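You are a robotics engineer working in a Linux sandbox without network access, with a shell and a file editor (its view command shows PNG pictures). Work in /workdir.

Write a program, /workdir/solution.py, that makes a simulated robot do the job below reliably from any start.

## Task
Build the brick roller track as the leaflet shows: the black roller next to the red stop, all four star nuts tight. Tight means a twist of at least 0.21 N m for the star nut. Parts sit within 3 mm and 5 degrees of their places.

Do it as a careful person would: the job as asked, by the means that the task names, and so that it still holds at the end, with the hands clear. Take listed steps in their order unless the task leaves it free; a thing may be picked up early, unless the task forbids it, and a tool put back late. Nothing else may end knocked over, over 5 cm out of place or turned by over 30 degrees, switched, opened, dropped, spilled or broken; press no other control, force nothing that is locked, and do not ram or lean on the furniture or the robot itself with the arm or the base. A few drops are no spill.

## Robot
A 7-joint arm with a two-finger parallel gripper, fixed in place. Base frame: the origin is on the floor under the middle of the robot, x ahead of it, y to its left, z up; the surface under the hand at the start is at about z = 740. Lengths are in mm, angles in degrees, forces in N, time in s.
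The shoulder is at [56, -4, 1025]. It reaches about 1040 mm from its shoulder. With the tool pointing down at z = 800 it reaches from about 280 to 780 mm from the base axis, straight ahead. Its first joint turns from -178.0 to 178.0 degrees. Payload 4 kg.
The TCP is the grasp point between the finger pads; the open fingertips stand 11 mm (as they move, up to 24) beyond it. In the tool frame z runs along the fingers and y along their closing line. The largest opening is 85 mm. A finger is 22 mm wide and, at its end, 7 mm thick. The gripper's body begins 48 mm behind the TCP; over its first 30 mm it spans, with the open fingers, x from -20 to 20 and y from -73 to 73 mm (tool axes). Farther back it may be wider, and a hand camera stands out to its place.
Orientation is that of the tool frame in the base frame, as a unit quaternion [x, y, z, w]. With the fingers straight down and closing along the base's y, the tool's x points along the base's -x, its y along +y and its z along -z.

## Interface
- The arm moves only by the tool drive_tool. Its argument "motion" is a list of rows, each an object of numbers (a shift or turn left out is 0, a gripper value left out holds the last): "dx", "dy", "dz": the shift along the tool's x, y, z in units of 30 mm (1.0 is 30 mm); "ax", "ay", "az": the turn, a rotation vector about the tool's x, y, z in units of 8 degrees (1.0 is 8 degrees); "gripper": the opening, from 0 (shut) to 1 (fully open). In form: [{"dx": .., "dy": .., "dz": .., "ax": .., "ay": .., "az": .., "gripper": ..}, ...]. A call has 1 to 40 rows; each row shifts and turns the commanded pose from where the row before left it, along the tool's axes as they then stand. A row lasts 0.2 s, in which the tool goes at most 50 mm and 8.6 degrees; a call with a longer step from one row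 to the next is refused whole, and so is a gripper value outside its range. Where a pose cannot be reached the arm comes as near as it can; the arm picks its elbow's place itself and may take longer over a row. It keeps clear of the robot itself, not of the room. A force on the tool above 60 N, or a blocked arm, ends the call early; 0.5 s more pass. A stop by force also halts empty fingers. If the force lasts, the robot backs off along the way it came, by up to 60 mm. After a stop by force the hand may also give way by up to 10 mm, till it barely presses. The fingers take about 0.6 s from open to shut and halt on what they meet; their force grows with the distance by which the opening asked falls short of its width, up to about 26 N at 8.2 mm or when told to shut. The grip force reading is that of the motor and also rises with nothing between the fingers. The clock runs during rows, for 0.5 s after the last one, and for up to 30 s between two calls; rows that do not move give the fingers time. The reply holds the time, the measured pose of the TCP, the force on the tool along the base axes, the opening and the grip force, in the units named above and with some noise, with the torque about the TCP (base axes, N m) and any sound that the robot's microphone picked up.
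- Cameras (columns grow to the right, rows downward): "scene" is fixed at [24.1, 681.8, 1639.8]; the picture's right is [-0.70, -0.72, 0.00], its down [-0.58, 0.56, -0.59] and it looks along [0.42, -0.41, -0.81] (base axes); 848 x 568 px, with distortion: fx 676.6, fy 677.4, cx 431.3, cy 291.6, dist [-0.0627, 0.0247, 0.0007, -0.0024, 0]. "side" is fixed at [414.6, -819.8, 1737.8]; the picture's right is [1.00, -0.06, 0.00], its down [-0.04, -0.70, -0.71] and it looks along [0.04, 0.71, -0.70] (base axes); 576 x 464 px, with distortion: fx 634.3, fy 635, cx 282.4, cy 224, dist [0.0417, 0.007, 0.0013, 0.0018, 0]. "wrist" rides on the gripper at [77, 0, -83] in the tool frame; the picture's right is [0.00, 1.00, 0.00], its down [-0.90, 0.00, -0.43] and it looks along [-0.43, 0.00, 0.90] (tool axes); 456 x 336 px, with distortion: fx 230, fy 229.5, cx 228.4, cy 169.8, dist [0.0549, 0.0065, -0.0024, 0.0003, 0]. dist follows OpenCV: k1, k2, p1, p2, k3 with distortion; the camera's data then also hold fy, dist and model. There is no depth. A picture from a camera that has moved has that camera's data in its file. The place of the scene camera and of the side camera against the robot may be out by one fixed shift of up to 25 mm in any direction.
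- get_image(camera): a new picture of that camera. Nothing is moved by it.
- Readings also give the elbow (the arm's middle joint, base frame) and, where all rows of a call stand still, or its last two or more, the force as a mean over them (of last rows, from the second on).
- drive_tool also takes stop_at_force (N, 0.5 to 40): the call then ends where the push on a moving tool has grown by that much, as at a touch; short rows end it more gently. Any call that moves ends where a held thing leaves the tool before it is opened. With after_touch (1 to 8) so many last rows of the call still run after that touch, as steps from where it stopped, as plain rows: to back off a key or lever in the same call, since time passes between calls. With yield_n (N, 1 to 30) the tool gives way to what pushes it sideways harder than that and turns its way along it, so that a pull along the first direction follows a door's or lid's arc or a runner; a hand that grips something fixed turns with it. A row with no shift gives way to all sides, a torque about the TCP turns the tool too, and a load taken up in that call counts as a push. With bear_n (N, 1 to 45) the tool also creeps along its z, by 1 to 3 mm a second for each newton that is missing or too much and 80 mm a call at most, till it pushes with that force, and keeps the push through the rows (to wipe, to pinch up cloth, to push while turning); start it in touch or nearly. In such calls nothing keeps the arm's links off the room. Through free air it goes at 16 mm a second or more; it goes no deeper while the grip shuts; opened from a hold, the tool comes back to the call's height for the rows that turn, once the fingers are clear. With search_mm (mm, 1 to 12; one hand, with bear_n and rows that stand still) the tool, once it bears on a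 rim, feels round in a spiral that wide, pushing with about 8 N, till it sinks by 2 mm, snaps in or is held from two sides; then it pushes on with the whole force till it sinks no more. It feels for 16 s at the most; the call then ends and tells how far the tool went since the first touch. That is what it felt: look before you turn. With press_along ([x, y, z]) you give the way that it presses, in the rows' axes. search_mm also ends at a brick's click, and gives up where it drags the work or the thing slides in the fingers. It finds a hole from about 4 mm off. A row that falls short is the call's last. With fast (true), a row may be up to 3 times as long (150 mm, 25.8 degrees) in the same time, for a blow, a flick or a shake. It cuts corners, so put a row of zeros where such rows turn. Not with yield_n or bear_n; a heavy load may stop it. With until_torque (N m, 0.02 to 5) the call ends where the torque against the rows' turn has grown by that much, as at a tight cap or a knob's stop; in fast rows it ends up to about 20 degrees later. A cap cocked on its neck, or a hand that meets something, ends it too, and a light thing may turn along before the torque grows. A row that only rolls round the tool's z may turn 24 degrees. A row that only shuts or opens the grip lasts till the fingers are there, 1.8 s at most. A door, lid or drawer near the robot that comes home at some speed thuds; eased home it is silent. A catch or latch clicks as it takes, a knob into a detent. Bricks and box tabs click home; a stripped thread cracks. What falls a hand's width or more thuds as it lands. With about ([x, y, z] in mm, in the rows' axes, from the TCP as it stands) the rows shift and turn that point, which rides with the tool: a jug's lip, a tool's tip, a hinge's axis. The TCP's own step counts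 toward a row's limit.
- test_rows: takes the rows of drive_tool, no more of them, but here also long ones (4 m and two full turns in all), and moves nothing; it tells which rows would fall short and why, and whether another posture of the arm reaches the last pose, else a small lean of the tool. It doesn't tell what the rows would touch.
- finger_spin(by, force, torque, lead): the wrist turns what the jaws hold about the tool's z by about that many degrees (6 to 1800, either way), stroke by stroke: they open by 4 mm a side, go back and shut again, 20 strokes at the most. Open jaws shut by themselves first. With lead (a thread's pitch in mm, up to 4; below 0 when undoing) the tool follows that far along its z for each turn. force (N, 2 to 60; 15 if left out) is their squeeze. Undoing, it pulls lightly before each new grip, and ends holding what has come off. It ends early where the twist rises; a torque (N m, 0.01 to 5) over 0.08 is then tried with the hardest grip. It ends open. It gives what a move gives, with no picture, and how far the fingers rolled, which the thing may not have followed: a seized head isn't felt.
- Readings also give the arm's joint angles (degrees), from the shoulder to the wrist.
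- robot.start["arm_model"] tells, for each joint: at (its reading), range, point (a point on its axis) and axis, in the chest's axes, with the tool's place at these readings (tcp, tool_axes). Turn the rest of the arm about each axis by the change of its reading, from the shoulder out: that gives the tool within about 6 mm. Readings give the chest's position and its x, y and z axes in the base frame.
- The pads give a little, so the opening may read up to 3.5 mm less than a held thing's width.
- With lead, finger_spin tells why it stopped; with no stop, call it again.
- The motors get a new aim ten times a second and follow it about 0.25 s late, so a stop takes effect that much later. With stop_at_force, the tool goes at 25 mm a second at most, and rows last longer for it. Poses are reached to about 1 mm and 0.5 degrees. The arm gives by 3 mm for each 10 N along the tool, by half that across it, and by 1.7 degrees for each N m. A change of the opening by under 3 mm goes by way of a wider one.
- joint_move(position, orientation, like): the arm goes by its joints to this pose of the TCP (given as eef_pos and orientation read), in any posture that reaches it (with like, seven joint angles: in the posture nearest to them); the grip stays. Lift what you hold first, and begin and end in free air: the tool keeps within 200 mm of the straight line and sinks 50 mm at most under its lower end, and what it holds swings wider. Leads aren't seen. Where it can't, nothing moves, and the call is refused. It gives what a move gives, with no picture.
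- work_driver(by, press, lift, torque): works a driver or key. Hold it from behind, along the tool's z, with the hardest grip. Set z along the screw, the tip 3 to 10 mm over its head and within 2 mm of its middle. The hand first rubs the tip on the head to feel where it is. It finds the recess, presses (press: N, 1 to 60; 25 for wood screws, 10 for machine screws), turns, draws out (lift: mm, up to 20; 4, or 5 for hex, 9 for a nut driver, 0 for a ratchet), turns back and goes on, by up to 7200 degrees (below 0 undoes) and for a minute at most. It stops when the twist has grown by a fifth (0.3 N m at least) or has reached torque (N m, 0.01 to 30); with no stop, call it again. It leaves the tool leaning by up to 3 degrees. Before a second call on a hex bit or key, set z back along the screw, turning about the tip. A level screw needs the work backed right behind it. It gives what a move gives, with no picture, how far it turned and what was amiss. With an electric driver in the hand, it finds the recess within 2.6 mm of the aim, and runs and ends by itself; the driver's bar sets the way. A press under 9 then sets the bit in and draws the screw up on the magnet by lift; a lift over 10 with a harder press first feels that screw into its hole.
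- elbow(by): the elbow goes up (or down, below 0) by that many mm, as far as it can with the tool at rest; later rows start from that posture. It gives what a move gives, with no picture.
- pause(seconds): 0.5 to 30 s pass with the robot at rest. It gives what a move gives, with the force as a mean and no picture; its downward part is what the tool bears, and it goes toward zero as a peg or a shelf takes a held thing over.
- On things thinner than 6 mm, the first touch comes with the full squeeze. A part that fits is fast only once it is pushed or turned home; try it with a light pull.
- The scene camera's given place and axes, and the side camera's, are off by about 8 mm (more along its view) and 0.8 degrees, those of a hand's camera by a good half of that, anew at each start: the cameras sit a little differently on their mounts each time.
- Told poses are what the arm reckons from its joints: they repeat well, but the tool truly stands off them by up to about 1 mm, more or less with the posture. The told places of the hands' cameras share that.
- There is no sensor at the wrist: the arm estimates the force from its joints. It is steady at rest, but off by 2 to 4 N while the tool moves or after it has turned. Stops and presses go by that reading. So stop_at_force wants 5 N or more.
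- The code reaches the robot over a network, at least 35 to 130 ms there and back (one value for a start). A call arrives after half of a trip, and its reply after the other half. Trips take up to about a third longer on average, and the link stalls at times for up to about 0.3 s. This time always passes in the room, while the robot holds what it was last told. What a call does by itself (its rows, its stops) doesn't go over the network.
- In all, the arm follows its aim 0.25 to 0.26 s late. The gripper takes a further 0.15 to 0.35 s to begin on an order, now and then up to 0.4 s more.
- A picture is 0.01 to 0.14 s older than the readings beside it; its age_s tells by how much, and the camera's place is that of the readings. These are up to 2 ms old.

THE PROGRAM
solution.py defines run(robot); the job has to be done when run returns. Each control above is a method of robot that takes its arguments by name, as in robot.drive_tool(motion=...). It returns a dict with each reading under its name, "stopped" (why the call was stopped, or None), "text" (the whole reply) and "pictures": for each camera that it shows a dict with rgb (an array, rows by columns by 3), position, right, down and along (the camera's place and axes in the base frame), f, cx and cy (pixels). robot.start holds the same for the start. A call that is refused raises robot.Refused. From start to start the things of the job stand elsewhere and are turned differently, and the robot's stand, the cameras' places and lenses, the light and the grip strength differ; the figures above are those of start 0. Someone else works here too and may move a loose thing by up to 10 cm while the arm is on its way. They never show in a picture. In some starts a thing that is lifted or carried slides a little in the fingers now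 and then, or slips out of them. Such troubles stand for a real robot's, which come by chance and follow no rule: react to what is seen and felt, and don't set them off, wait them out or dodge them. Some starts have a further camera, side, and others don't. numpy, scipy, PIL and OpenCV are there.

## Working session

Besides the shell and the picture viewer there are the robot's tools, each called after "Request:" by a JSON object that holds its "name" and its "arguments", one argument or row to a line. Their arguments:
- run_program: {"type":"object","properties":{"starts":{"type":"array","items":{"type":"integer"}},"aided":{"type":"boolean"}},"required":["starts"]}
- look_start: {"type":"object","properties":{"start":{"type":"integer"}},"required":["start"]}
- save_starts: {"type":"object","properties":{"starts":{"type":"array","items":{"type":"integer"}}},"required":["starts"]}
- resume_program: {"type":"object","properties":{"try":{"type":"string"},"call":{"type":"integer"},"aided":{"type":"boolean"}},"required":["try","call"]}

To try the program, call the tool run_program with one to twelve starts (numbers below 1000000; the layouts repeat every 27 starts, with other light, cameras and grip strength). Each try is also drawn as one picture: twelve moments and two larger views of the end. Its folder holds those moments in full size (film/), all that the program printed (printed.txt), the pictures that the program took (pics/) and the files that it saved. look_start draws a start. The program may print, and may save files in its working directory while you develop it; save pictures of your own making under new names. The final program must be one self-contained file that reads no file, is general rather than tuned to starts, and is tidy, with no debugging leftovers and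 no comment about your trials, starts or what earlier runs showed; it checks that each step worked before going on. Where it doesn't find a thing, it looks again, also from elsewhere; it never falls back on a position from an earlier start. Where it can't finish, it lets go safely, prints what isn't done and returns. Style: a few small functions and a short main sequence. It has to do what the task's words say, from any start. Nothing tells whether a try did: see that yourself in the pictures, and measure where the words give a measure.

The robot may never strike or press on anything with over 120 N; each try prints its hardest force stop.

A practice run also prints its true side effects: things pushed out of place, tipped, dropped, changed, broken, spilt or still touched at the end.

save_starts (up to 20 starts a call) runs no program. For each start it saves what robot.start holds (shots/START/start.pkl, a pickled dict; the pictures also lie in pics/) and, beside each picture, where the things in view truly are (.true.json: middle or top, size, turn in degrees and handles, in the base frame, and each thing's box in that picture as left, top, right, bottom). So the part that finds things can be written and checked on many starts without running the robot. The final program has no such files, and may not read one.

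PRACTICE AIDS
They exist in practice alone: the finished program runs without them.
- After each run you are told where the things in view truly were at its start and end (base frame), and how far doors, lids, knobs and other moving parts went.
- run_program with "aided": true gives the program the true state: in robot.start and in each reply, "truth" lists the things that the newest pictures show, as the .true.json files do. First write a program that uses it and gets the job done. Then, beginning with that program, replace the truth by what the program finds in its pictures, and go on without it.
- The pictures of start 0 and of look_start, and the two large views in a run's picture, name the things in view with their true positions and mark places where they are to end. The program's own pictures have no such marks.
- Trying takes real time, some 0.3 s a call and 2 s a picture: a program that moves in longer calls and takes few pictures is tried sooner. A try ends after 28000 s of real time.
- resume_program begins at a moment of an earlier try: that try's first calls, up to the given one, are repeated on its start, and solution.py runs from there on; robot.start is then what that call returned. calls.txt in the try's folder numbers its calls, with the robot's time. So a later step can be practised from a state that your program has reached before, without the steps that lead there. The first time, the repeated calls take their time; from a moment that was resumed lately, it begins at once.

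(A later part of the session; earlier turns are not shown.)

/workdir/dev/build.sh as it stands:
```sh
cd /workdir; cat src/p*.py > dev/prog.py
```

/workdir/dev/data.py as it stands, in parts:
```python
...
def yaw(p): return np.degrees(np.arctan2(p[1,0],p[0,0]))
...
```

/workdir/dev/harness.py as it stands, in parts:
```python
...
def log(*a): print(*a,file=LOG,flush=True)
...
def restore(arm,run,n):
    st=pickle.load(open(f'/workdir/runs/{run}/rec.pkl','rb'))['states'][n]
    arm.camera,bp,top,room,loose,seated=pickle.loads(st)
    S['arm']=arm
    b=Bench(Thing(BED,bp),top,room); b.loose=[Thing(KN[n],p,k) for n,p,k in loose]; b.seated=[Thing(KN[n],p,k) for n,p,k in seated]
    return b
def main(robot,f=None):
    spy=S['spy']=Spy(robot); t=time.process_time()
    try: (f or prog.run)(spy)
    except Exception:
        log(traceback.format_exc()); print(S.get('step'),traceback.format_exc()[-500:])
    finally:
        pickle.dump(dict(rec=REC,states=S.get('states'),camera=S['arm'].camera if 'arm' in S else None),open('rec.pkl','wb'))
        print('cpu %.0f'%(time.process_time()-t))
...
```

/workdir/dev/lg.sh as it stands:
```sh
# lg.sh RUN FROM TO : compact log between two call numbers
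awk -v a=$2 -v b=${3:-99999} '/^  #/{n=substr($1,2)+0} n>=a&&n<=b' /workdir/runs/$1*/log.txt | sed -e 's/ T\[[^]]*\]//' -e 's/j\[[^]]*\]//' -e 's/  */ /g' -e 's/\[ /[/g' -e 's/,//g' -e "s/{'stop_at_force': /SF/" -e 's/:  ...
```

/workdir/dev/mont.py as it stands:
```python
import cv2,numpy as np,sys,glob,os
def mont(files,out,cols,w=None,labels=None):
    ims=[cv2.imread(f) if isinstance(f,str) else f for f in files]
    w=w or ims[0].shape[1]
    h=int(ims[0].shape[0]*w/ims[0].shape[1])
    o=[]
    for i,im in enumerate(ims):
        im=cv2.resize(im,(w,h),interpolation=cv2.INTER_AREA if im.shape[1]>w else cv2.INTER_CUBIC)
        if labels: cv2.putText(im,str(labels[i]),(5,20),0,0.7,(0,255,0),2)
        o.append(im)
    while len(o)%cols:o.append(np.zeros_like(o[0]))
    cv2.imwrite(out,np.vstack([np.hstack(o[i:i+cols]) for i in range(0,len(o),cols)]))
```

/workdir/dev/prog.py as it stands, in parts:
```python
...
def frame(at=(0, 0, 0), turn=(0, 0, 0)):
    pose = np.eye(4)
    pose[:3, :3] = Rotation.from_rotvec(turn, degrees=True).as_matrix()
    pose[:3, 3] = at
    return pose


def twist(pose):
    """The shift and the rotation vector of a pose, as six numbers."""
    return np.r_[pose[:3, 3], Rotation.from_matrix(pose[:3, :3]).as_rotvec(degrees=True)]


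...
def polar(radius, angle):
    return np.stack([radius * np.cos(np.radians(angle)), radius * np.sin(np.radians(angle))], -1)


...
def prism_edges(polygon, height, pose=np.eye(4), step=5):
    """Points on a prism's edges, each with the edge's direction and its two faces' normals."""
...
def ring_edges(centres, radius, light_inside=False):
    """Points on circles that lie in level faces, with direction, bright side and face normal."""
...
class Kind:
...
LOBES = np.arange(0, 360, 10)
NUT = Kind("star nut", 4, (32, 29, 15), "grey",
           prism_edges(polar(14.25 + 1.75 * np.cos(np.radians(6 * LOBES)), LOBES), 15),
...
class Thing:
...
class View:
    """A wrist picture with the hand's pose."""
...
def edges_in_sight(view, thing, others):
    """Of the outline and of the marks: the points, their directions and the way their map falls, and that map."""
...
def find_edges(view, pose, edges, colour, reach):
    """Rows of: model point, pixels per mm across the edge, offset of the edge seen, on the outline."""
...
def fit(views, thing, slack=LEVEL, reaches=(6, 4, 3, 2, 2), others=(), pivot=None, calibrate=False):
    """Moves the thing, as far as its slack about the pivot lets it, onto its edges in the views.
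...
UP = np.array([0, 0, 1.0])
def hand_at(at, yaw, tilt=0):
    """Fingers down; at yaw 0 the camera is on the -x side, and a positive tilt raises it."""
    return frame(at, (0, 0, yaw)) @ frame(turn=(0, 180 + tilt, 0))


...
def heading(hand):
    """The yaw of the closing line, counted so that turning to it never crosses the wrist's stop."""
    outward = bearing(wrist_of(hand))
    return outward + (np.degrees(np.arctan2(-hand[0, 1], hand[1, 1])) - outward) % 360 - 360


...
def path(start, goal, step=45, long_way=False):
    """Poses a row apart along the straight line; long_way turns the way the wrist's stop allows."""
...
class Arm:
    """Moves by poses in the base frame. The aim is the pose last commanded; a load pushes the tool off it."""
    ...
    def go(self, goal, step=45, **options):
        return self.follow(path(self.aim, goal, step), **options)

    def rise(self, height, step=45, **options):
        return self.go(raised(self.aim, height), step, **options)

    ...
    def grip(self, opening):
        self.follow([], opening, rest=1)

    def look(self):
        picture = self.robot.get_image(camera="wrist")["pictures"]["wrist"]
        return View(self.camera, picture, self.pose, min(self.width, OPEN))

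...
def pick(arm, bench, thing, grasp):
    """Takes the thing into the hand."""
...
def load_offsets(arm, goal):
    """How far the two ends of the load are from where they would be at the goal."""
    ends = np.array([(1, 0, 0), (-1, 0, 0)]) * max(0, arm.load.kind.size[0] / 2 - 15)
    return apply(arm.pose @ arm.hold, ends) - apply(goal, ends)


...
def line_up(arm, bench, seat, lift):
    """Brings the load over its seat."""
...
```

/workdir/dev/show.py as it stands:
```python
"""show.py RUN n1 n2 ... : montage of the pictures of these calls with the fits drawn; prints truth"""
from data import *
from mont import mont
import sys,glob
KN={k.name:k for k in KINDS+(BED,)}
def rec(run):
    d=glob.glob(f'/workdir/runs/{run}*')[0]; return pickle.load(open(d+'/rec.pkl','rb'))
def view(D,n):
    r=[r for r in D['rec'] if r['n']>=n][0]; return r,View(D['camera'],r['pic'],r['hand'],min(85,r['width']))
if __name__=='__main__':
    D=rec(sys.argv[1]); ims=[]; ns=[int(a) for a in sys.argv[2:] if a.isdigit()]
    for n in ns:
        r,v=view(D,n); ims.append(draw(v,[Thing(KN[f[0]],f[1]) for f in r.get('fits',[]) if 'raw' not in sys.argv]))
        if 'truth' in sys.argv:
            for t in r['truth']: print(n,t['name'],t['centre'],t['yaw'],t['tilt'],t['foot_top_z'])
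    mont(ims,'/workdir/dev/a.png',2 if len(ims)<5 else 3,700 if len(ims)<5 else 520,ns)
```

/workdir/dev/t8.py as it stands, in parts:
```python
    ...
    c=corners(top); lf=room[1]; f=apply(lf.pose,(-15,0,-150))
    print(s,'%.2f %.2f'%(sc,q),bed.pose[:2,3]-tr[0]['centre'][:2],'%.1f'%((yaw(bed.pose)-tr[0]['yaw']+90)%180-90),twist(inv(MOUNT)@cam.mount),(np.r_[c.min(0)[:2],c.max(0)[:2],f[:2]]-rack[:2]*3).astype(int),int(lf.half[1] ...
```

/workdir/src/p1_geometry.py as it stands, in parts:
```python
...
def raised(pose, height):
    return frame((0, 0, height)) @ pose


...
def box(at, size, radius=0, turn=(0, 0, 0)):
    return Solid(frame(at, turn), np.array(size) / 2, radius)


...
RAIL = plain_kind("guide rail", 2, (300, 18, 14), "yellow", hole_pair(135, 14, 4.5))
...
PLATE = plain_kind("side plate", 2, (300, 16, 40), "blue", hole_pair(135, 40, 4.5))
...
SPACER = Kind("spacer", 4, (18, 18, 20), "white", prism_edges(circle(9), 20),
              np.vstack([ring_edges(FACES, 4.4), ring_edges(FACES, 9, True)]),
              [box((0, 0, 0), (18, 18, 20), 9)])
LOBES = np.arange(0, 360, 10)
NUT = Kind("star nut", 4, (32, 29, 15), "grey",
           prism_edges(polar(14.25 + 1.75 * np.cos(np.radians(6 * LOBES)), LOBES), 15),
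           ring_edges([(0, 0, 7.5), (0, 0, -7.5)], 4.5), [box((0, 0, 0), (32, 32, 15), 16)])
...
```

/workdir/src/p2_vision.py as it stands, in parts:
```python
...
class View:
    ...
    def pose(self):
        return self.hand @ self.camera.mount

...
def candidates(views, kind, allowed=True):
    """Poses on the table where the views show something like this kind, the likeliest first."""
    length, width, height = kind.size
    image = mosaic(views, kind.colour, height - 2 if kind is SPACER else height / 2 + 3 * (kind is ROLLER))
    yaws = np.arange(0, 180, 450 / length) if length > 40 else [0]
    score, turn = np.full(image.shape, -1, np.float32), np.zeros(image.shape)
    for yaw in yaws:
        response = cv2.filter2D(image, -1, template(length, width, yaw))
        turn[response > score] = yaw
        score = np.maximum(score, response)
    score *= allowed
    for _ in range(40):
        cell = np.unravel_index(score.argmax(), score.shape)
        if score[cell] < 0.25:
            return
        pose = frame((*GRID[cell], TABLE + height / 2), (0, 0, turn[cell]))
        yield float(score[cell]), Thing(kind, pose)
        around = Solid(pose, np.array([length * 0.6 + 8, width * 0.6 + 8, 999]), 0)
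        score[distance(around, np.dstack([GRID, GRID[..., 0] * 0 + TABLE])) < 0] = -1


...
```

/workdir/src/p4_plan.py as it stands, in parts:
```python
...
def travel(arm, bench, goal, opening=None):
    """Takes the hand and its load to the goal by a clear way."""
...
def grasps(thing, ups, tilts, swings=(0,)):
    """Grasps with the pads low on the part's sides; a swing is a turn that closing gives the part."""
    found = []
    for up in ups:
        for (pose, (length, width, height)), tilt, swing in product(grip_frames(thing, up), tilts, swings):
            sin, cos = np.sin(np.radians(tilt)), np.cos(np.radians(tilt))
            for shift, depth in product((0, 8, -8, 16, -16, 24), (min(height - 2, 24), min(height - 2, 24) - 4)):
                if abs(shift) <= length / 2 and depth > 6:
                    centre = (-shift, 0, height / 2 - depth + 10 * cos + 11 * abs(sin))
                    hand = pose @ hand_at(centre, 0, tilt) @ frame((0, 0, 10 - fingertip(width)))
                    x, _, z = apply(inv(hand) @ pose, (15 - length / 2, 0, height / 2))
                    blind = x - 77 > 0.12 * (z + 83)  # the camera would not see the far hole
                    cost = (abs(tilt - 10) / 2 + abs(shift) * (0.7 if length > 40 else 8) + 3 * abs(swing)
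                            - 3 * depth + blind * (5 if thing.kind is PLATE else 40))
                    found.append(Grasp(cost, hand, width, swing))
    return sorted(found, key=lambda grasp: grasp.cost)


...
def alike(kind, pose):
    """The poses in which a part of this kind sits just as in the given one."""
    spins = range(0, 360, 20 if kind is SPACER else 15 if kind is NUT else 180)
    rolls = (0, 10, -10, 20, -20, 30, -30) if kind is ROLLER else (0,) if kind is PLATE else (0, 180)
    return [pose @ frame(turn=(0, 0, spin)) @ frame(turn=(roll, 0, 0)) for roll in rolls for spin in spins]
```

View /workdir/dev/a.png

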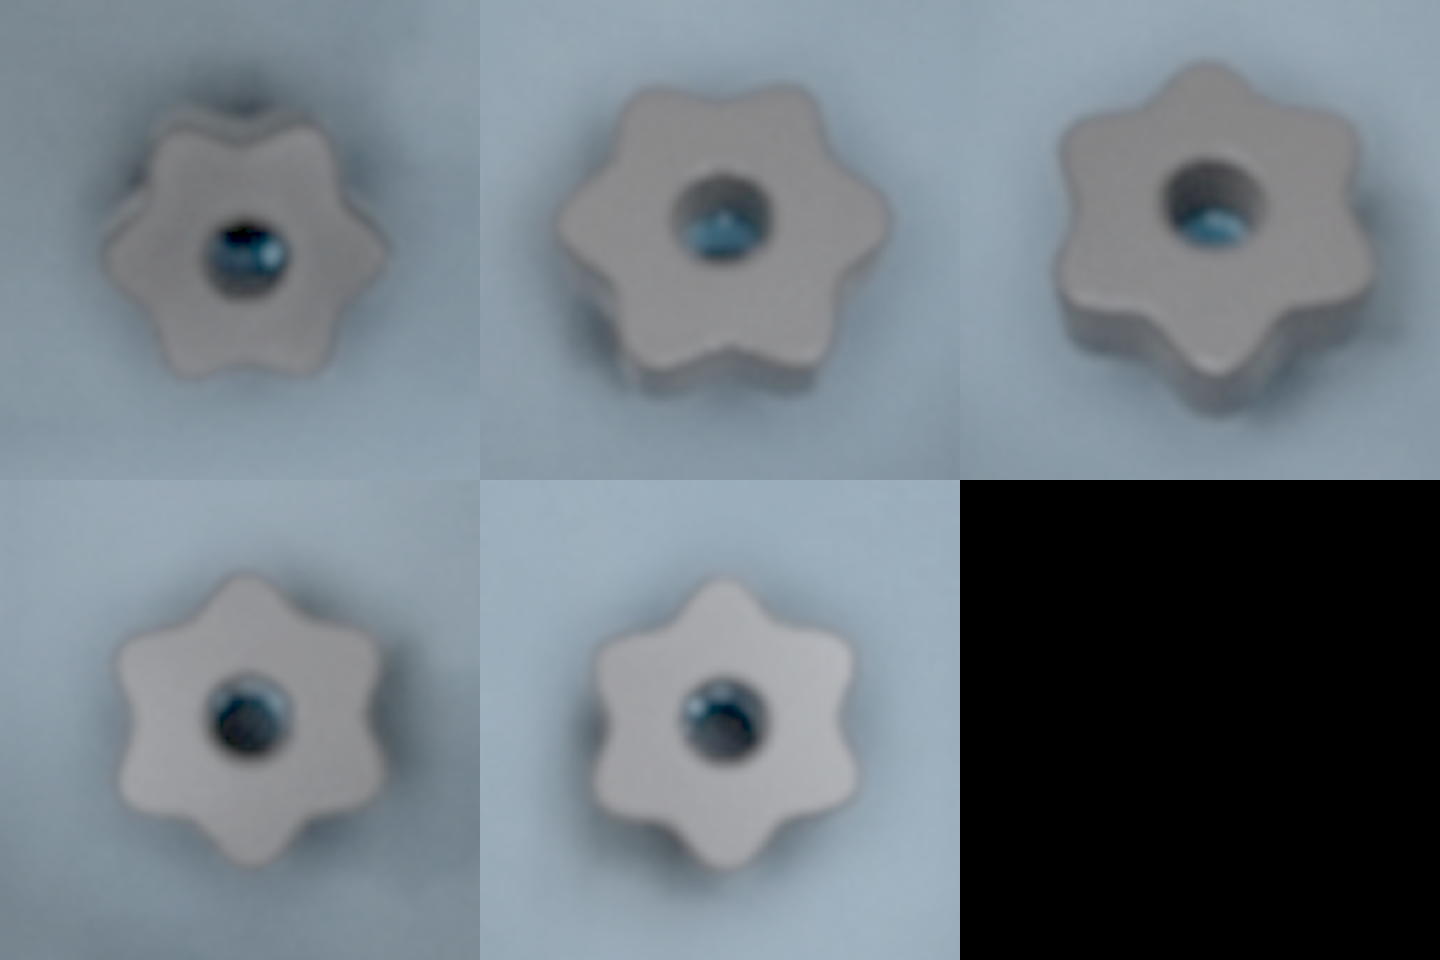

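```bash
cd /workdir/dev; cat > t19.py <<'EOF'
from show import *
import prog
D=rec('019'); cam=D['camera']; V=[View(cam,r['pic'],r['hand'],85) for r in D['rec']]
def kind(R,r,th,H=20,tri=0):
    L=np.arange(0,360,7.5); c=np.cos(np.radians(6*L)); c=(1-tri)*c+tri*(2/np.pi*np.arcsin(c))
    return Kind("star nut",4,(32,29,H),"grey",prism_edges(polar((R+r)/2+(R-r)/2*c,L),th,frame((0,0,H/2-th/2))),ring_edges([(0,0,H/2)],4.7),[])
def cost(t):
    o=[]
    for v in V:
        for g,c in edges_in_sight(v,t,[]):
            if g.size: o.append(find_edges(v,t.pose,g,c,2)[:,6])
    o=np.concatenate(o); o=np.nan_to_num(o,nan=1.5); return np.mean(np.minimum(o*o,2))
for R,r in((16,12.5),(16,13),(16.5,13),(15.5,12.5),(16,12)):
  for th in(8,9,10,11,12):
    t=Thing(kind(R,r,th),frame((539.8,-183.9,749),(0,0,-29))); q=fit(V,t,(5,5,3,0,0,10),(4,3,2,2)); print(R,r,th,'%.2f %.3f'%(q,cost(t)),twist(t.pose))
EOF
python3 t19.py
```

```text
16 12.5 8 0.76 0.638 [ 539.93 -183.79  748.75    0.      0.    -29.55]
16 12.5 9 0.73 0.667 [ 539.91 -183.79  748.91    0.      0.    -29.71]
16 12.5 10 0.72 0.686 [ 539.85 -183.81  748.94    0.      0.    -29.73]
16 12.5 11 0.73 0.703 [ 539.81 -183.82  749.05    0.      0.    -29.62]
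16 12.5 12 0.72 0.731 [ 539.79 -183.84  749.11    0.      0.    -29.85]
16 13 8 0.78 0.702 [ 540.06 -183.77  748.95    0.      0.    -29.65]
16 13 9 0.80 0.729 [ 540.01 -183.76  749.06    0.      0.    -29.68]
16 13 10 0.80 0.760 [ 539.97 -183.76  749.15    0.      0.    -29.67]
16 13 11 0.78 0.789 [ 539.89 -183.81  749.13    0.      0.    -29.76]
16 13 12 0.76 0.815 [ 539.82 -183.83  749.1     0.      0.    -29.61]
16.5 13 8 0.82 0.867 [ 539.92 -183.77  748.73    0.      0.    -29.47]
16.5 13 9 0.80 0.903 [ 539.89 -183.77  748.88    0.      0.    -29.55]
16.5 13 10 0.79 0.931 [ 539.84 -183.78  748.91    0.      0.    -29.6 ]
16.5 13 11 0.77 0.963 [ 539.8  -183.82  748.9     0.      0.    -29.63]
16.5 13 12 0.76 0.998 [ 539.77 -183.82  749.01    0.      0.    -29.64]
15.5 12.5 8 0.77 0.603 [ 540.07 -183.77  748.94    0.      0.    -29.79]
15.5 12.5 9 0.78 0.591 [ 540.01 -183.76  749.03    0.      0.    -29.84]
15.5 12.5 10 0.76 0.621 [ 539.93 -183.79  749.08    0.      0.    -29.85]
15.5 12.5 11 0.76 0.633 [ 539.9  -183.8   749.16    0.      0.    -29.79]
15.5 12.5 12 0.74 0.651 [ 539.89 -183.81  749.29    0.      0.    -29.8 ]
16 12 8 0.70 0.713 [ 539.84 -183.79  749.03    0.      0.    -29.32]
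16 12 9 0.70 0.730 [ 539.88 -183.77  749.03    0.      0.    -29.35]
16 12 10 0.68 0.737 [ 539.81 -183.78  749.07    0.      0.    -29.46]
16 12 11 0.68 0.749 [ 539.8  -183.8   749.08    0.      0.    -29.52]
16 12 12 0.69 0.755 [ 539.77 -183.81  749.25    0.      0.    -29.58]
```

```bash
cd /workdir; python3 - <<'EOF'
import re
p='src/p1_geometry.py'; s=open(p).read()
a=s.index('NUT = Kind('); b=s.index('KINDS =')
s=s[:a]+'''NUT = Kind("star nut", 4, (31, 28, 19), "grey",
           prism_edges(polar(14.1 + 1.6 * np.cos(np.radians(6 * LOBES)), LOBES), 9, frame((0, 0, 5))),
           ring_edges([(0, 0, 9.5)], 4.7), [box((0, 0, 5), (31, 28, 9), 14), box((0, 0, 0), (16, 16, 19), 8)])
'''+s[b:]
open(p,'w').write(s)
p='src/p2_vision.py'; s=open(p).read()
s=s.replace("height - 2 if kind is SPACER else","height - 3 if kind in (SPACER, NUT) else")
open(p,'w').write(s)
p='src/p4_plan.py'; s=open(p).read()
s=s.replace("""            for shift, depth in product((0, 8, -8, 16, -16, 24), (min(height - 2, 24), min(height - 2, 24) - 4)):""",
"""            deepest = 15 if thing.kind is NUT else min(height - 2, 24)
            for shift, depth in product((0, 8, -8, 16, -16, 24), (deepest, deepest - 4)):""")
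s=s.replace("if kind is PLATE else (0, 180)","if kind in (PLATE, NUT) else (0, 180)")
open(p,'w').write(s)
EOF
sh dev/build.sh
cat > solution.py <<'EOF'
import sys; sys.path.insert(0,'/workdir/dev')
import harness
from harness import *
def setup(robot):
    arm=Arm.__new__(Arm); arm.robot=robot; arm.reading=robot.pause(seconds=0.5); arm.aim=arm.pose; arm.load=None
    b=restore(arm,'018_start0',331)
    r=[t for t in b.loose if t.kind is RAIL][0]; b.loose.remove(r); r.pose=b.bed.pose@frame((0,62,81)); b.seated.append(r)
    for t in b.loose: t.pose[2,3]=749.5
    return arm,b
def f(robot):
    arm,b=setup(robot)
    nut=min(b.loose,key=lambda t:norm(t.pose[:2,3]-(540,-183))); nut.pose=frame((539.8,-183.9,749.5),(0,0,-29))
    seat=frame((135,-62,97.5))
    goals=[g for g in alike(NUT,b.bed.pose@seat)]
    g=[x for x in grasps(nut,[UP],[0]) if abs(heading(nut.pose@x.hand)+200)<31][0]
    goal=min(goals,key=lambda p:abs(heading(p@g.hand)+210)); seat=inv(b.bed.pose)@goal
    pick(arm,b,nut,g)
    travel(arm,b,raised(goal,21)@inv(arm.hold))
    line_up(arm,b,seat,15)
    for i in range(8):
        arm.rise(-1.5,rest=3); log(load_offsets(arm,goal)[0],(arm.pose-arm.aim)[:3,3],arm.reading.get('mean force'))
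        if (arm.pose-arm.aim)[2,3]>1.5: break
    arm.look()
    for by in (90,360,360):
        arm.reading=robot.finger_spin(by=by,lead=1.25,force=15,torque=0.3); print(arm.reading['text']); log(heading(arm.pose)); arm.look()
def run(robot): harness.main(robot,f)
EOF
```

```text
(no output)
```

Request:
{"name": "resume_program", "arguments": {
  "try": "018_start0",
  "call": 349
}}

```text
start 0: the program ran to its end; ended at 506 s after 8 calls; force stops 0; side effects: track nut is still touched; picture: runs/020_start0/film.png
truly, at the start (base frame, mm): track bed middle [578.0, 250.0, 791.0], turned -90.0 degrees; slotted side plate middle [518.0, 489.0, 760.0], turned -1.0 degrees; keeper bar middle [545.0, 537.0, 745.0], turned -2.0 degrees; guide rail middle [519.0, 590.0, 747.0], turned 0.0 degrees; slotted side plate middle [494.0, 35.0, 760.0], turned -2.0 degrees; keeper bar middle [491.0, -34.0, 745.0], turned -3.0 degrees; guide rail middle [541.0, -90.0, 747.0], turned -3.0 degrees; steel roller middle [405.0, 251.0, 759.0], turned -90.0 degrees; steel roller middle [405.0, 199.0, 759.0], turned -90.0 degrees; steel roller middle [405.0, 147.0, 759.0], turned -90.0 degrees; steel roller middle [405.0, 354.0, 759.0], turned -90.0 degrees; brake roller middle [405.0, 303.0, 759.0], turned -90.0 degrees; end stop middle [438.0, 91.0, 775.0], turned -101.0 degrees; spacer middle [719.0, 633.0, 750.0], turned -98.0 degrees; spacer middle [334.0, 89.0, 750.0], turned 170.0 degrees; spacer middle [435.0, 660.0, 750.0], turned 53.0 degrees
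truly, at the end (base frame, mm): track bed middle [561.0, 250.0, 791.0], turned -91.0 degrees; slotted side plate middle [624.0, 249.0, 768.0], turned 89.0 degrees; keeper bar middle [624.0, 250.0, 793.0], turned 89.0 degrees; guide rail middle [623.0, 249.0, 825.0], turned 89.0 degrees; slotted side plate middle [500.0, 251.0, 768.0], turned 89.0 degrees; keeper bar middle [500.0, 251.0, 793.0], turned 89.0 degrees; guide rail middle [500.0, 251.0, 825.0], turned 89.0 degrees; steel roller middle [564.0, 302.0, 778.0], turned -91.0 degrees; steel roller middle [562.0, 251.0, 778.0], turned -91.0 degrees; steel roller middle [562.0, 198.0, 778.0], turned -91.0 degrees; steel roller middle [564.0, 354.0, 778.0], turned -91.0 degrees; brake roller middle [562.0, 146.0, 778.0], turned 89.0 degrees; end stop middle [561.0, 109.0, 783.0], turned -91.0 degrees; spacer middle [623.0, 114.0, 808.0], turned -129.0 degrees; spacer middle [498.0, 116.0, 808.0], turned 81.0 degrees; spacer middle [501.0, 385.0, 808.0], turned -38.0 degrees
None Traceback (most recent call last):
  File "/workdir/dev/harness.py", line 75, in main
    try: (f or prog.run)(spy)
         ~~~~~~~~~~~~~~~^^^^^
  File "solution.py", line 17, in f
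    pick(arm,b,nut,g)
    ~~~~^^^^^^^^^^^^^
  File "/workdir/dev/harness.py", line 33, in g
    try: r=f(*a,**k)
           ~^^^^^^^^
  File "/workdir/dev/prog.py", line 862, in pick
    raise Trouble(f"the {thing.kind.name} is not between the fingers")
prog.Trouble: the star nut is not between the fingers

cpu 0
```

```bash
cd /workdir; sh dev/lg.sh 020 0; cd dev; python3 show.py 020 3 5 7
```

```text
 #1 pause t495 [623.5 238.6 905.3] F[-0.3 -2.1 -0.4] w26.0 {'seconds': 0.5} 
 #2 24 t501 [537.9 -184.1 838.3] F[-1.3 0.5 -0.7] w40.0 
 fit nut q0.85 d [-0.3 0.1 0. 0. 0. 1. ] at [539.5 -183.8 749.5] -28.0 err []
 #4 3 t502 [540.0 -183.3 797.3] F[0.1 1.9 0.0] w40.0 
 fit nut q0.81 d [-0.3 -0.1 0. 0. 0. 0.4] at [539.2 -183.9 749.5] -27.6 err []
 #6 4 t504 [539.0 -184.0 767.9] F[0.5 -2.5 0.3] w40.0 SF12} 
 fit nut q0.69 d [-0.4 0.1 0. 0. 0. -0.6] at [538.9 -183.8 749.5] -28.1 err []
 #8 1 t506 [539.1 -184.0 768.2] F[-0.2 -2.2 0.8] w30.8 
TROUBLE in pick the star nut is not between the fingers
Traceback (most recent call last):
 File "/workdir/dev/harness.py" line 75 in main
 try: (f or prog.run)(spy)
 ~~~~~~~~~~~~~~~^^^^^
 File "solution.py" line 17 in f
 pick(armbnutg)
 ~~~~^^^^^^^^^^^^^
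 File "/workdir/dev/harness.py" line 33 in g
 try: r=f(*a**k)
 ~^^^^^^^^
 File "/workdir/dev/prog.py" line 862 in pick
 raise Trouble(f"the {thing.kind.name} is not between the fingers")
prog.Trouble: the star nut is not between the fingers
```

View /workdir/dev/a.png

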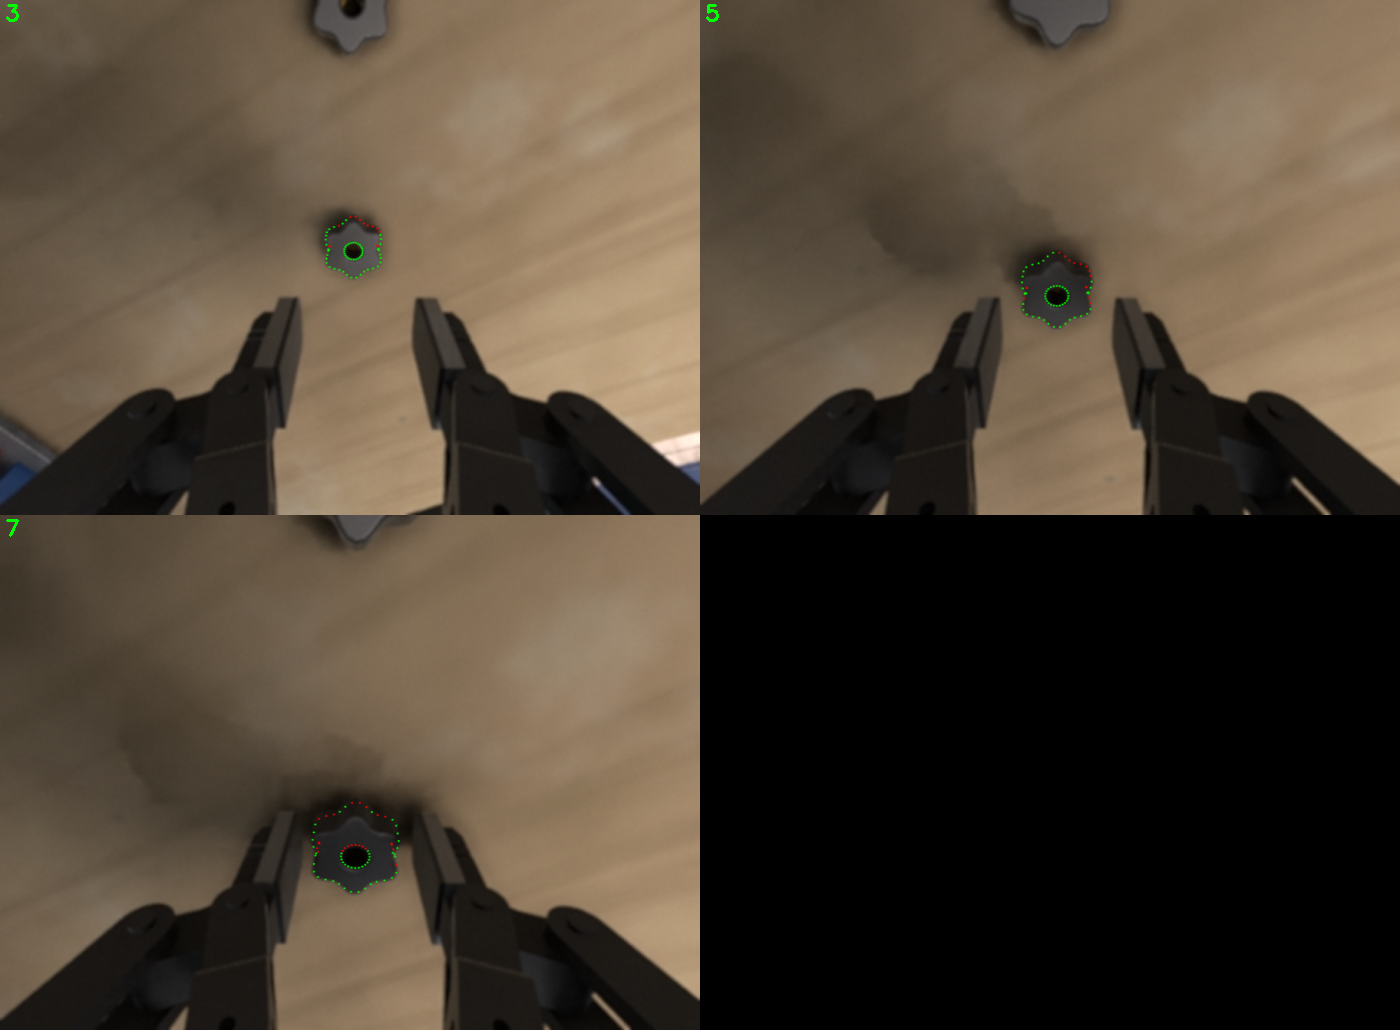

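```bash
cd /workdir; sed -i 's/NUT = Kind("star nut", 4, (31, 28, 19)/NUT = Kind("star nut", 4, (32, 32, 19)/; s/box((0, 0, 5), (31, 28, 9), 14)/box((0, 0, 5), (32, 32, 9), 16)/' src/p1_geometry.py; sh dev/build.sh
```

```text
(no output)
```

Request:
{"name": "resume_program", "arguments": {
  "try": "018_start0",
  "call": 349
}}

```text
start 0: the program ran to its end; ended at 595 s after 27 calls; force stops 0; side effects: none; picture: runs/021_start0/film.png
truly, at the start (base frame, mm): track bed middle [578.0, 250.0, 791.0], turned -90.0 degrees; slotted side plate middle [518.0, 489.0, 760.0], turned -1.0 degrees; keeper bar middle [545.0, 537.0, 745.0], turned -2.0 degrees; guide rail middle [519.0, 590.0, 747.0], turned 0.0 degrees; slotted side plate middle [494.0, 35.0, 760.0], turned -2.0 degrees; keeper bar middle [491.0, -34.0, 745.0], turned -3.0 degrees; guide rail middle [541.0, -90.0, 747.0], turned -3.0 degrees; steel roller middle [405.0, 251.0, 759.0], turned -90.0 degrees; steel roller middle [405.0, 199.0, 759.0], turned -90.0 degrees; steel roller middle [405.0, 147.0, 759.0], turned -90.0 degrees; steel roller middle [405.0, 354.0, 759.0], turned -90.0 degrees; brake roller middle [405.0, 303.0, 759.0], turned -90.0 degrees; end stop middle [438.0, 91.0, 775.0], turned -101.0 degrees; spacer middle [719.0, 633.0, 750.0], turned -98.0 degrees; spacer middle [334.0, 89.0, 750.0], turned 170.0 degrees; spacer middle [435.0, 660.0, 750.0], turned 53.0 degrees
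truly, at the end (base frame, mm): track bed middle [561.0, 250.0, 791.0], turned -91.0 degrees; slotted side plate middle [624.0, 249.0, 768.0], turned 89.0 degrees; keeper bar middle [624.0, 250.0, 793.0], turned 89.0 degrees; guide rail middle [624.0, 249.0, 825.0], turned 89.0 degrees; slotted side plate middle [500.0, 251.0, 768.0], turned 89.0 degrees; keeper bar middle [500.0, 251.0, 793.0], turned 89.0 degrees; guide rail middle [500.0, 251.0, 825.0], turned 89.0 degrees; steel roller middle [564.0, 302.0, 778.0], turned -91.0 degrees; steel roller middle [562.0, 251.0, 778.0], turned -91.0 degrees; steel roller middle [562.0, 198.0, 778.0], turned -91.0 degrees; steel roller middle [564.0, 354.0, 778.0], turned -91.0 degrees; brake roller middle [562.0, 146.0, 778.0], turned 89.0 degrees; end stop middle [561.0, 108.0, 783.0], turned -91.0 degrees; spacer middle [623.0, 114.0, 808.0], turned -129.0 degrees; spacer middle [498.0, 116.0, 808.0], turned 81.0 degrees; spacer middle [501.0, 385.0, 808.0], turned -38.0 degrees
time: 529.2
eef_pos: [499.1, 114.7, 863.7]
orientation: [-0.492, 0.87, -0.001, 0.0]
wrist_force: [-1.3, -1.7, 1.4]
mean force: [-2.26, -1.73, 2.0]
ft_torque: [-0.02, -0.14, 0.1]
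width: 45.6
grasp_force: 0.0
joint angles: [24.8, 31.7, 15.2, 101.0, -10.5, 48.6, -125.8]
elbow: [265.0, 87.8, 1381.9]
chest position: [0.1, 0.0, 1024.7]
chest axes: [[1.0, 0.0, 0.0], [0.0, 1.0, 0.0], [0.0, 0.0, 1.0]]
fingers rolled: 90.0
strokes: 2
time: 562.0
eef_pos: [497.9, 115.6, 863.2]
orientation: [-0.497, 0.868, 0.0, -0.004]
wrist_force: [-0.4, -3.0, 0.6]
mean force: [-0.11, -3.11, 0.54]
ft_torque: [0.21, -0.03, -0.05]
width: 45.6
grasp_force: 0.1
joint angles: [38.7, 35.1, 36.4, 101.0, -25.2, 52.8, -112.0]
elbow: [255.0, 148.0, 1366.9]
chest position: [0.1, 0.0, 1024.7]
chest axes: [[1.0, 0.0, 0.0], [0.0, 1.0, 0.0], [0.0, 0.0, 1.0]]
fingers rolled: 360.0
strokes: 3
time: 594.7
eef_pos: [498.7, 115.9, 862.1]
orientation: [-0.494, 0.869, 0.005, -0.004]
wrist_force: [-0.3, -2.0, 0.2]
mean force: [-0.25, -1.95, 0.23]
ft_torque: [0.11, -0.16, -0.14]
width: 45.6
grasp_force: 0.0
joint angles: [38.3, 35.3, 36.2, 101.0, -25.7, 52.9, -111.7]
elbow: [257.0, 147.2, 1365.9]
chest position: [0.1, 0.0, 1024.7]
chest axes: [[1.0, 0.0, 0.0], [0.0, 1.0, 0.0], [0.0, 0.0, 1.0]]
fingers rolled: 360.0
strokes: 3
cpu 0
```

```bash
cd /workdir; sed -n '8,$p' runs/021*/log.txt | cut -c1-220; cat runs/021*/printed.txt
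```

```text
  #8 1 t506 [539.3, -183.5, 767.1] F[-0.4, -2.2, 0.4] T[0.16, -0.27, 0.06] w30.8 j[-30, 48, -16, 92, 17, 42, -20]  
  #9 5 t508 [539.2, -184.0, 806.7] F[-0.9, -2.4, -0.5] T[0.17, -0.32, -0.19] w30.8 j[-31, 44, -17, 90, 16, 48, -19]  
    fit nut hand q0.89 d [ 0.   0.5  0.1 -0.   1.4 -0. ] at [ 538.6 -184.3  789.2] -27.1 err []
  #11 12 t511 [497.8, 115.7, 879.9] F[-2.2, 0.0, 2.1] T[-0.05, -0.36, 0.11] w30.8 j[1, 32, -20, 99, 13, 51, -56]  
    fit nut hand q0.76 d [ 0.   0.5 -0.  -0.   0.9 -0. ] at [497.1 115.6 862.3] -30.1 err []
    fit bed  q1.00 d [ 0.  -0.1  0.   0.   0.   0. ] at [561.3 250.  744. ] -90.5 err []
  #13 3 t512 [498.6, 115.1, 873.7] F[-1.6, -0.6, 2.0] T[-0.11, -0.17, 0.02] w30.8 j[2, 32, -19, 99, 13, 50, -57]  
    off [[0.1, -0.2, 14.6], [0.1, -0.2, 14.6]] defl [ 0.1 -0.2 -0.4]
  #14 4 t513 [498.6, 115.0, 872.6] F[-2.0, -1.5, 1.5] T[0.02, -0.4, 0.11] w30.8 j[2, 32, -19, 100, 13, 50, -57]  
[ 0.09 -0.34 13.5 ] [ 0.05 -0.28  0.  ] [-1.99, -1.22, 2.01]
  #15 4 t515 [498.8, 115.0, 871.6] F[-1.5, -1.0, 2.0] T[-0.04, -0.33, 0.05] w30.8 j[2, 32, -19, 100, 13, 50, -57]  
[ 0.29 -0.34 12.5 ] [ 0.25 -0.28  0.5 ] [-1.61, -1.09, 2.24]
  #16 4 t516 [498.9, 115.0, 869.7] F[-1.5, -1.4, 0.7] T[0.09, -0.41, 0.01] w30.8 j[2, 33, -19, 100, 13, 50, -57]  
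[ 0.39 -0.34 10.6 ] [ 0.35 -0.28  0.1 ] [-1.12, -1.88, 1.04]
  #17 4 t518 [498.7, 115.0, 868.5] F[-2.0, -1.9, 0.5] T[0.23, -0.37, 0.02] w30.8 j[2, 33, -19, 100, 13, 50, -57]  
[ 0.19 -0.34  9.4 ] [ 0.15 -0.28  0.4 ] [-1.8, -2.0, 0.64]
  #18 4 t519 [498.0, 115.5, 866.2] F[-3.2, -0.9, -0.4] T[0.27, -0.35, 0.03] w30.8 j[2, 33, -19, 100, 13, 49, -57]  
[-0.51  0.16  7.1 ] [-0.55  0.22 -0.4 ] [-2.82, -1.31, -0.27]
  #19 4 t520 [498.0, 115.5, 866.1] F[-3.5, -1.6, 2.6] T[0.33, -0.25, 0.07] w30.8 j[2, 33, -19, 100, 13, 49, -57]  
[-0.51  0.16  7.  ] [-0.55  0.22  1.  ] [-3.61, -1.53, 2.52]
  #20 4 t522 [498.0, 115.5, 866.1] F[-4.5, -1.8, 4.8] T[0.31, -0.28, 0.05] w30.8 j[2, 33, -19, 100, 13, 49, -57]  
[-0.51  0.16  7.  ] [-0.55  0.22  2.5 ] [-4.37, -1.88, 4.61]
  #22 finger_spin t529 [499.1, 114.7, 863.7] F[-1.3, -1.7, 1.4] T[-0.02, -0.14, 0.1] w45.6 j[25, 32, 15, 101, -10, 49, -126] {'by': 90, 'lead': 1.25, 'force': 15, 'torque': 0.3} 
-301.0221352238693
  #24 finger_spin t562 [497.9, 115.6, 863.2] F[-0.4, -3.0, 0.6] T[0.21, -0.03, -0.05] w45.6 j[39, 35, 36, 101, -25, 53, -112] {'by': 360, 'lead': 1.25, 'force': 15, 'torque': 0.3} 
-300.41155585019567
  #26 finger_spin t595 [498.7, 115.9, 862.1] F[-0.3, -2.0, 0.2] T[0.11, -0.16, -0.14] w45.6 j[38, 35, 36, 101, -26, 53, -112] {'by': 360, 'lead': 1.25, 'force': 15, 'torque': 0.3} 
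-300.7669102849456
time: 529.2
eef_pos: [499.1, 114.7, 863.7]
orientation: [-0.492, 0.87, -0.001, 0.0]
wrist_force: [-1.3, -1.7, 1.4]
mean force: [-2.26, -1.73, 2.0]
ft_torque: [-0.02, -0.14, 0.1]
width: 45.6
grasp_force: 0.0
joint angles: [24.8, 31.7, 15.2, 101.0, -10.5, 48.6, -125.8]
elbow: [265.0, 87.8, 1381.9]
chest position: [0.1, 0.0, 1024.7]
chest axes: [[1.0, 0.0, 0.0], [0.0, 1.0, 0.0], [0.0, 0.0, 1.0]]
fingers rolled: 90.0
strokes: 2
time: 562.0
eef_pos: [497.9, 115.6, 863.2]
orientation: [-0.497, 0.868, 0.0, -0.004]
wrist_force: [-0.4, -3.0, 0.6]
mean force: [-0.11, -3.11, 0.54]
ft_torque: [0.21, -0.03, -0.05]
width: 45.6
grasp_force: 0.1
joint angles: [38.7, 35.1, 36.4, 101.0, -25.2, 52.8, -112.0]
elbow: [255.0, 148.0, 1366.9]
chest position: [0.1, 0.0, 1024.7]
chest axes: [[1.0, 0.0, 0.0], [0.0, 1.0, 0.0], [0.0, 0.0, 1.0]]
fingers rolled: 360.0
strokes: 3
time: 594.7
eef_pos: [498.7, 115.9, 862.1]
orientation: [-0.494, 0.869, 0.005, -0.004]
wrist_force: [-0.3, -2.0, 0.2]
mean force: [-0.25, -1.95, 0.23]
ft_torque: [0.11, -0.16, -0.14]
width: 45.6
grasp_force: 0.0
joint angles: [38.3, 35.3, 36.2, 101.0, -25.7, 52.9, -111.7]
elbow: [257.0, 147.2, 1365.9]
chest position: [0.1, 0.0, 1024.7]
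chest axes: [[1.0, 0.0, 0.0], [0.0, 1.0, 0.0], [0.0, 0.0, 1.0]]
fingers rolled: 360.0
strokes: 3
cpu 0
```

```bash
cd /workdir/dev; cat > t20.py <<'EOF'
from show import *
D=rec(sys.argv[1]); 
for r in D['rec']:
    if r['n']>=int(sys.argv[2]):
        v=View(D['camera'],r['pic'],r['hand'],min(85,r['width']))
        best=[]
        for y in(0,20,40):
            t=Thing(NUT,frame((498.5,115.3,r['hand'][2,3]-17.6),(0,0,y))); best.append((fit([v],t,(0.1,0.1,3,0,0,10),(5,4,3,2,2)),t))
        q,t=max(best,key=lambda b:b[0]); print(r['n'],'%.2f'%q,t.pose[:3,3],yaw(t.pose)%60)
EOF
python3 t20.py 021 20; python3 show.py 021 21 23 25 27
```

```text
21 0.61 [498.49 115.3  850.44] 26.093713176522446
23 0.44 [498.48 115.31 849.32] 1.6774620073350601
25 0.37 [498.48 115.31 847.94] 56.58702121415256
27 0.40 [498.48 115.31 846.69] 57.25478004121205
```

View /workdir/dev/a.png

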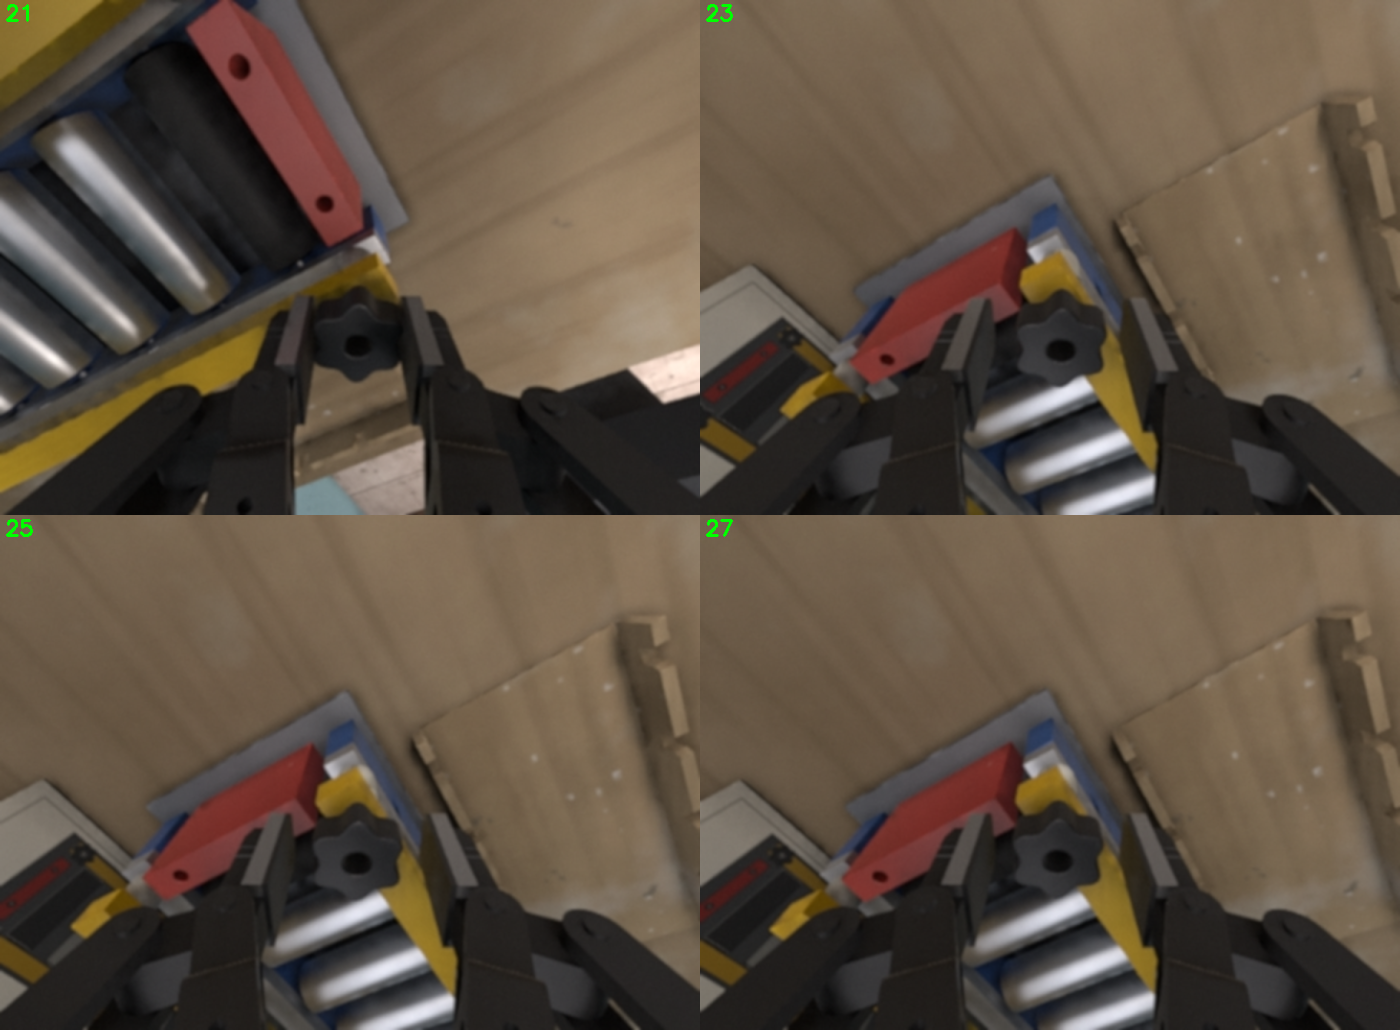

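```bash
cd /workdir; tail -4 runs/021*/calls.txt | cut -c1-200; cat > solution.py <<'EOF'
import sys; sys.path.insert(0,'/workdir/dev')
import harness
from harness import *
def setup(robot):
    arm=Arm.__new__(Arm); arm.robot=robot; arm.reading=robot.pause(seconds=0.5); arm.aim=arm.pose; arm.load=None
    b=restore(arm,'018_start0',331)
    return arm,b
def f(robot):
    arm,b=setup(robot)
    for by in (720,360,360,360,360,360):
        arm.reading=robot.finger_spin(by=by,lead=1.25,force=15,torque=0.3); t=arm.reading['text']; print(t[t.index('fingers rolled'):],arm.reading['stopped']); log(heading(arm.pose)); arm.look()
        if arm.reading['fingers rolled']<by-5: break
    print(arm.reading.keys(),t)
def run(robot): harness.main(robot,f)
EOF
```

```text
373 562.0 s finger_spin
374 562.1 s get_image
375 594.7 s finger_spin
376 594.7 s get_image
```

Request:
{"name": "resume_program", "arguments": {
  "try": "021_start0",
  "call": 376
}}

```text
start 0: the program ran to its end; ended at 729 s after 7 calls; force stops 0; side effects: none; picture: runs/022_start0/film.png
truly, at the start (base frame, mm): track bed middle [578.0, 250.0, 791.0], turned -90.0 degrees; slotted side plate middle [518.0, 489.0, 760.0], turned -1.0 degrees; keeper bar middle [545.0, 537.0, 745.0], turned -2.0 degrees; guide rail middle [519.0, 590.0, 747.0], turned 0.0 degrees; slotted side plate middle [494.0, 35.0, 760.0], turned -2.0 degrees; keeper bar middle [491.0, -34.0, 745.0], turned -3.0 degrees; guide rail middle [541.0, -90.0, 747.0], turned -3.0 degrees; steel roller middle [405.0, 251.0, 759.0], turned -90.0 degrees; steel roller middle [405.0, 199.0, 759.0], turned -90.0 degrees; steel roller middle [405.0, 147.0, 759.0], turned -90.0 degrees; steel roller middle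 [405.0, 354.0, 759.0], turned -90.0 degrees; brake roller middle [405.0, 303.0, 759.0], turned -90.0 degrees; end stop middle [438.0, 91.0, 775.0], turned -101.0 degrees; spacer middle [719.0, 633.0, 750.0], turned -98.0 degrees; spacer middle [334.0, 89.0, 750.0], turned 170.0 degrees; spacer middle [435.0, 660.0, 750.0], turned 53.0 degrees
truly, at the end (base frame, mm): track bed middle [561.0, 250.0, 791.0], turned -91.0 degrees; slotted side plate middle [624.0, 249.0, 768.0], turned 89.0 degrees; keeper bar middle [624.0, 250.0, 793.0], turned 89.0 degrees; guide rail middle [624.0, 249.0, 825.0], turned 89.0 degrees; slotted side plate middle [500.0, 251.0, 768.0], turned 89.0 degrees; keeper bar middle [500.0, 251.0, 793.0], turned 89.0 degrees; guide rail middle [500.0, 251.0, 825.0], turned 89.0 degrees; steel roller middle [564.0, 302.0, 778.0], turned -91.0 degrees; steel roller middle [562.0, 251.0, 778.0], turned -91.0 degrees; steel roller middle [562.0, 198.0, 778.0], turned -91.0 degrees; steel roller middle [564.0, 354.0, 778.0], turned -91.0 degrees; brake roller middle [562.0, 146.0, 778.0], turned 89.0 degrees; end stop middle [561.0, 108.0, 783.0], turned -91.0 degrees; spacer middle [623.0, 114.0, 808.0], turned -129.0 degrees; spacer middle [498.0, 116.0, 808.0], turned 81.0 degrees; spacer middle [501.0, 385.0, 808.0], turned -38.0 degrees
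fingers rolled: 720.0
strokes: 5 None
fingers rolled: 360.0
strokes: 3 None
fingers rolled: 297.0
strokes: 4
stopped: the twist at the wrist rose to the torque asked for the twist at the wrist rose to the torque asked for
dict_keys(['stopped', 'text', 'time', 'eef_pos', 'orientation', 'wrist_force', 'mean force', 'ft_torque', 'width', 'grasp_force', 'joint angles', 'elbow', 'chest position', 'chest axes', 'fingers rolled', 'strokes', 'pictures']) time: 729.0
eef_pos: [497.7, 115.5, 858.1]
orientation: [0.991, -0.136, -0.01, -0.007]
wrist_force: [0.9, -2.3, -0.5]
mean force: [0.54, -1.79, -0.25]
ft_torque: [0.37, -0.02, -0.1]
width: 46.0
grasp_force: 0.1
joint angles: [19.1, 32.4, 7.8, 100.3, -7.1, 48.7, -23.4]
elbow: [276.0, 69.1, 1380.1]
chest position: [0.1, 0.0, 1024.7]
chest axes: [[1.0, 0.0, 0.0], [0.0, 1.0, 0.0], [0.0, 0.0, 1.0]]
fingers rolled: 297.0
strokes: 4
stopped: the twist at the wrist rose to the torque asked for
cpu 0
```

```bash
cd /workdir; cat runs/022*/log.txt | cut -c1-260; cd dev; python3 t20.py 022 0
```

```text
  #1 pause t596 [498.8, 116.0, 862.1] F[0.1, -2.1, 0.3] T[0.12, -0.11, -0.16] w45.6 j[38, 35, 36, 101, -26, 53, -112] {'seconds': 0.5} 
  #2 finger_spin t656 [498.0, 114.8, 859.6] F[-1.8, -3.7, -2.1] T[0.24, -0.35, -0.07] w45.6 j[38, 36, 37, 101, -27, 54, -111] {'by': 720, 'lead': 1.25, 'force': 15, 'torque': 0.3} 
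-300.7682998587889
  #4 finger_spin t689 [497.8, 115.7, 858.6] F[1.7, -2.7, -0.3] T[0.29, 0.11, -0.13] w45.6 j[38, 36, 36, 101, -27, 54, -110] {'by': 360, 'lead': 1.25, 'force': 15, 'torque': 0.3} 
-300.4096057037369
  #6 finger_spin t729 [497.7, 115.5, 858.1] F[0.9, -2.3, -0.5] T[0.37, -0.02, -0.1] w46.0 j[19, 32, 8, 100, -7, 49, -23] {'by': 360, 'lead': 1.25, 'force': 15, 'torque': 0.3} the twist at the wrist rose to the torque asked for
-195.635294762541
3 0.40 [498.48 115.31 844.45] 56.15959589531202
5 0.41 [498.49 115.31 843.04] 0.1662879471763672
7 0.51 [498.49 115.28 842.5 ] 59.83069161416339
```

```bash
cd /workdir; tail -2 runs/022*/calls.txt | cut -c1-200; cat > solution.py <<'EOF'
import sys; sys.path.insert(0,'/workdir/dev')
import harness
from harness import *
def setup(robot):
    arm=Arm.__new__(Arm); arm.robot=robot; arm.reading=robot.pause(seconds=0.5); arm.aim=arm.pose; arm.load=None
    b=restore(arm,'018_start0',331)
    return arm,b
def nutyaw(arm):
    v=arm.look(); best=[]
    for y in(0,20,40):
        t=Thing(NUT,frame((498.5,115.3,842),(0,0,y))); best.append((prog.fit.__wrapped__([v],t,(1,1,1,0,0,10),(5,4,3,2,2)),t))
    q,t=max(best,key=lambda b:b[0]); return yaw(t.pose)%60
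def f(robot):
    arm,b=setup(robot)
    arm.go(hand_at((498.3,115.3,858.5),-195),rest=3); print(arm.reading['ft_torque'])
    arm.grip(0)
    h=-195
    for i,d in enumerate([0]+[-1.5]*8+[-4]*10+[1.5]*12+[4]*4):
        h+=d
        arm.go(hand_at((498.3,115.3,858.5),h),rest=4); r=arm.reading
        print('%.1f %.1f'%(h,heading(arm.pose)),r['ft_torque'],r['width'],'%.1f'%nutyaw(arm) if i%2==0 else '',r['text'][r['text'].index('1.0]]')+5:].strip())
def run(robot): harness.main(robot,f)
EOF
```

```text
382 729.0 s finger_spin
383 729.1 s get_image
```

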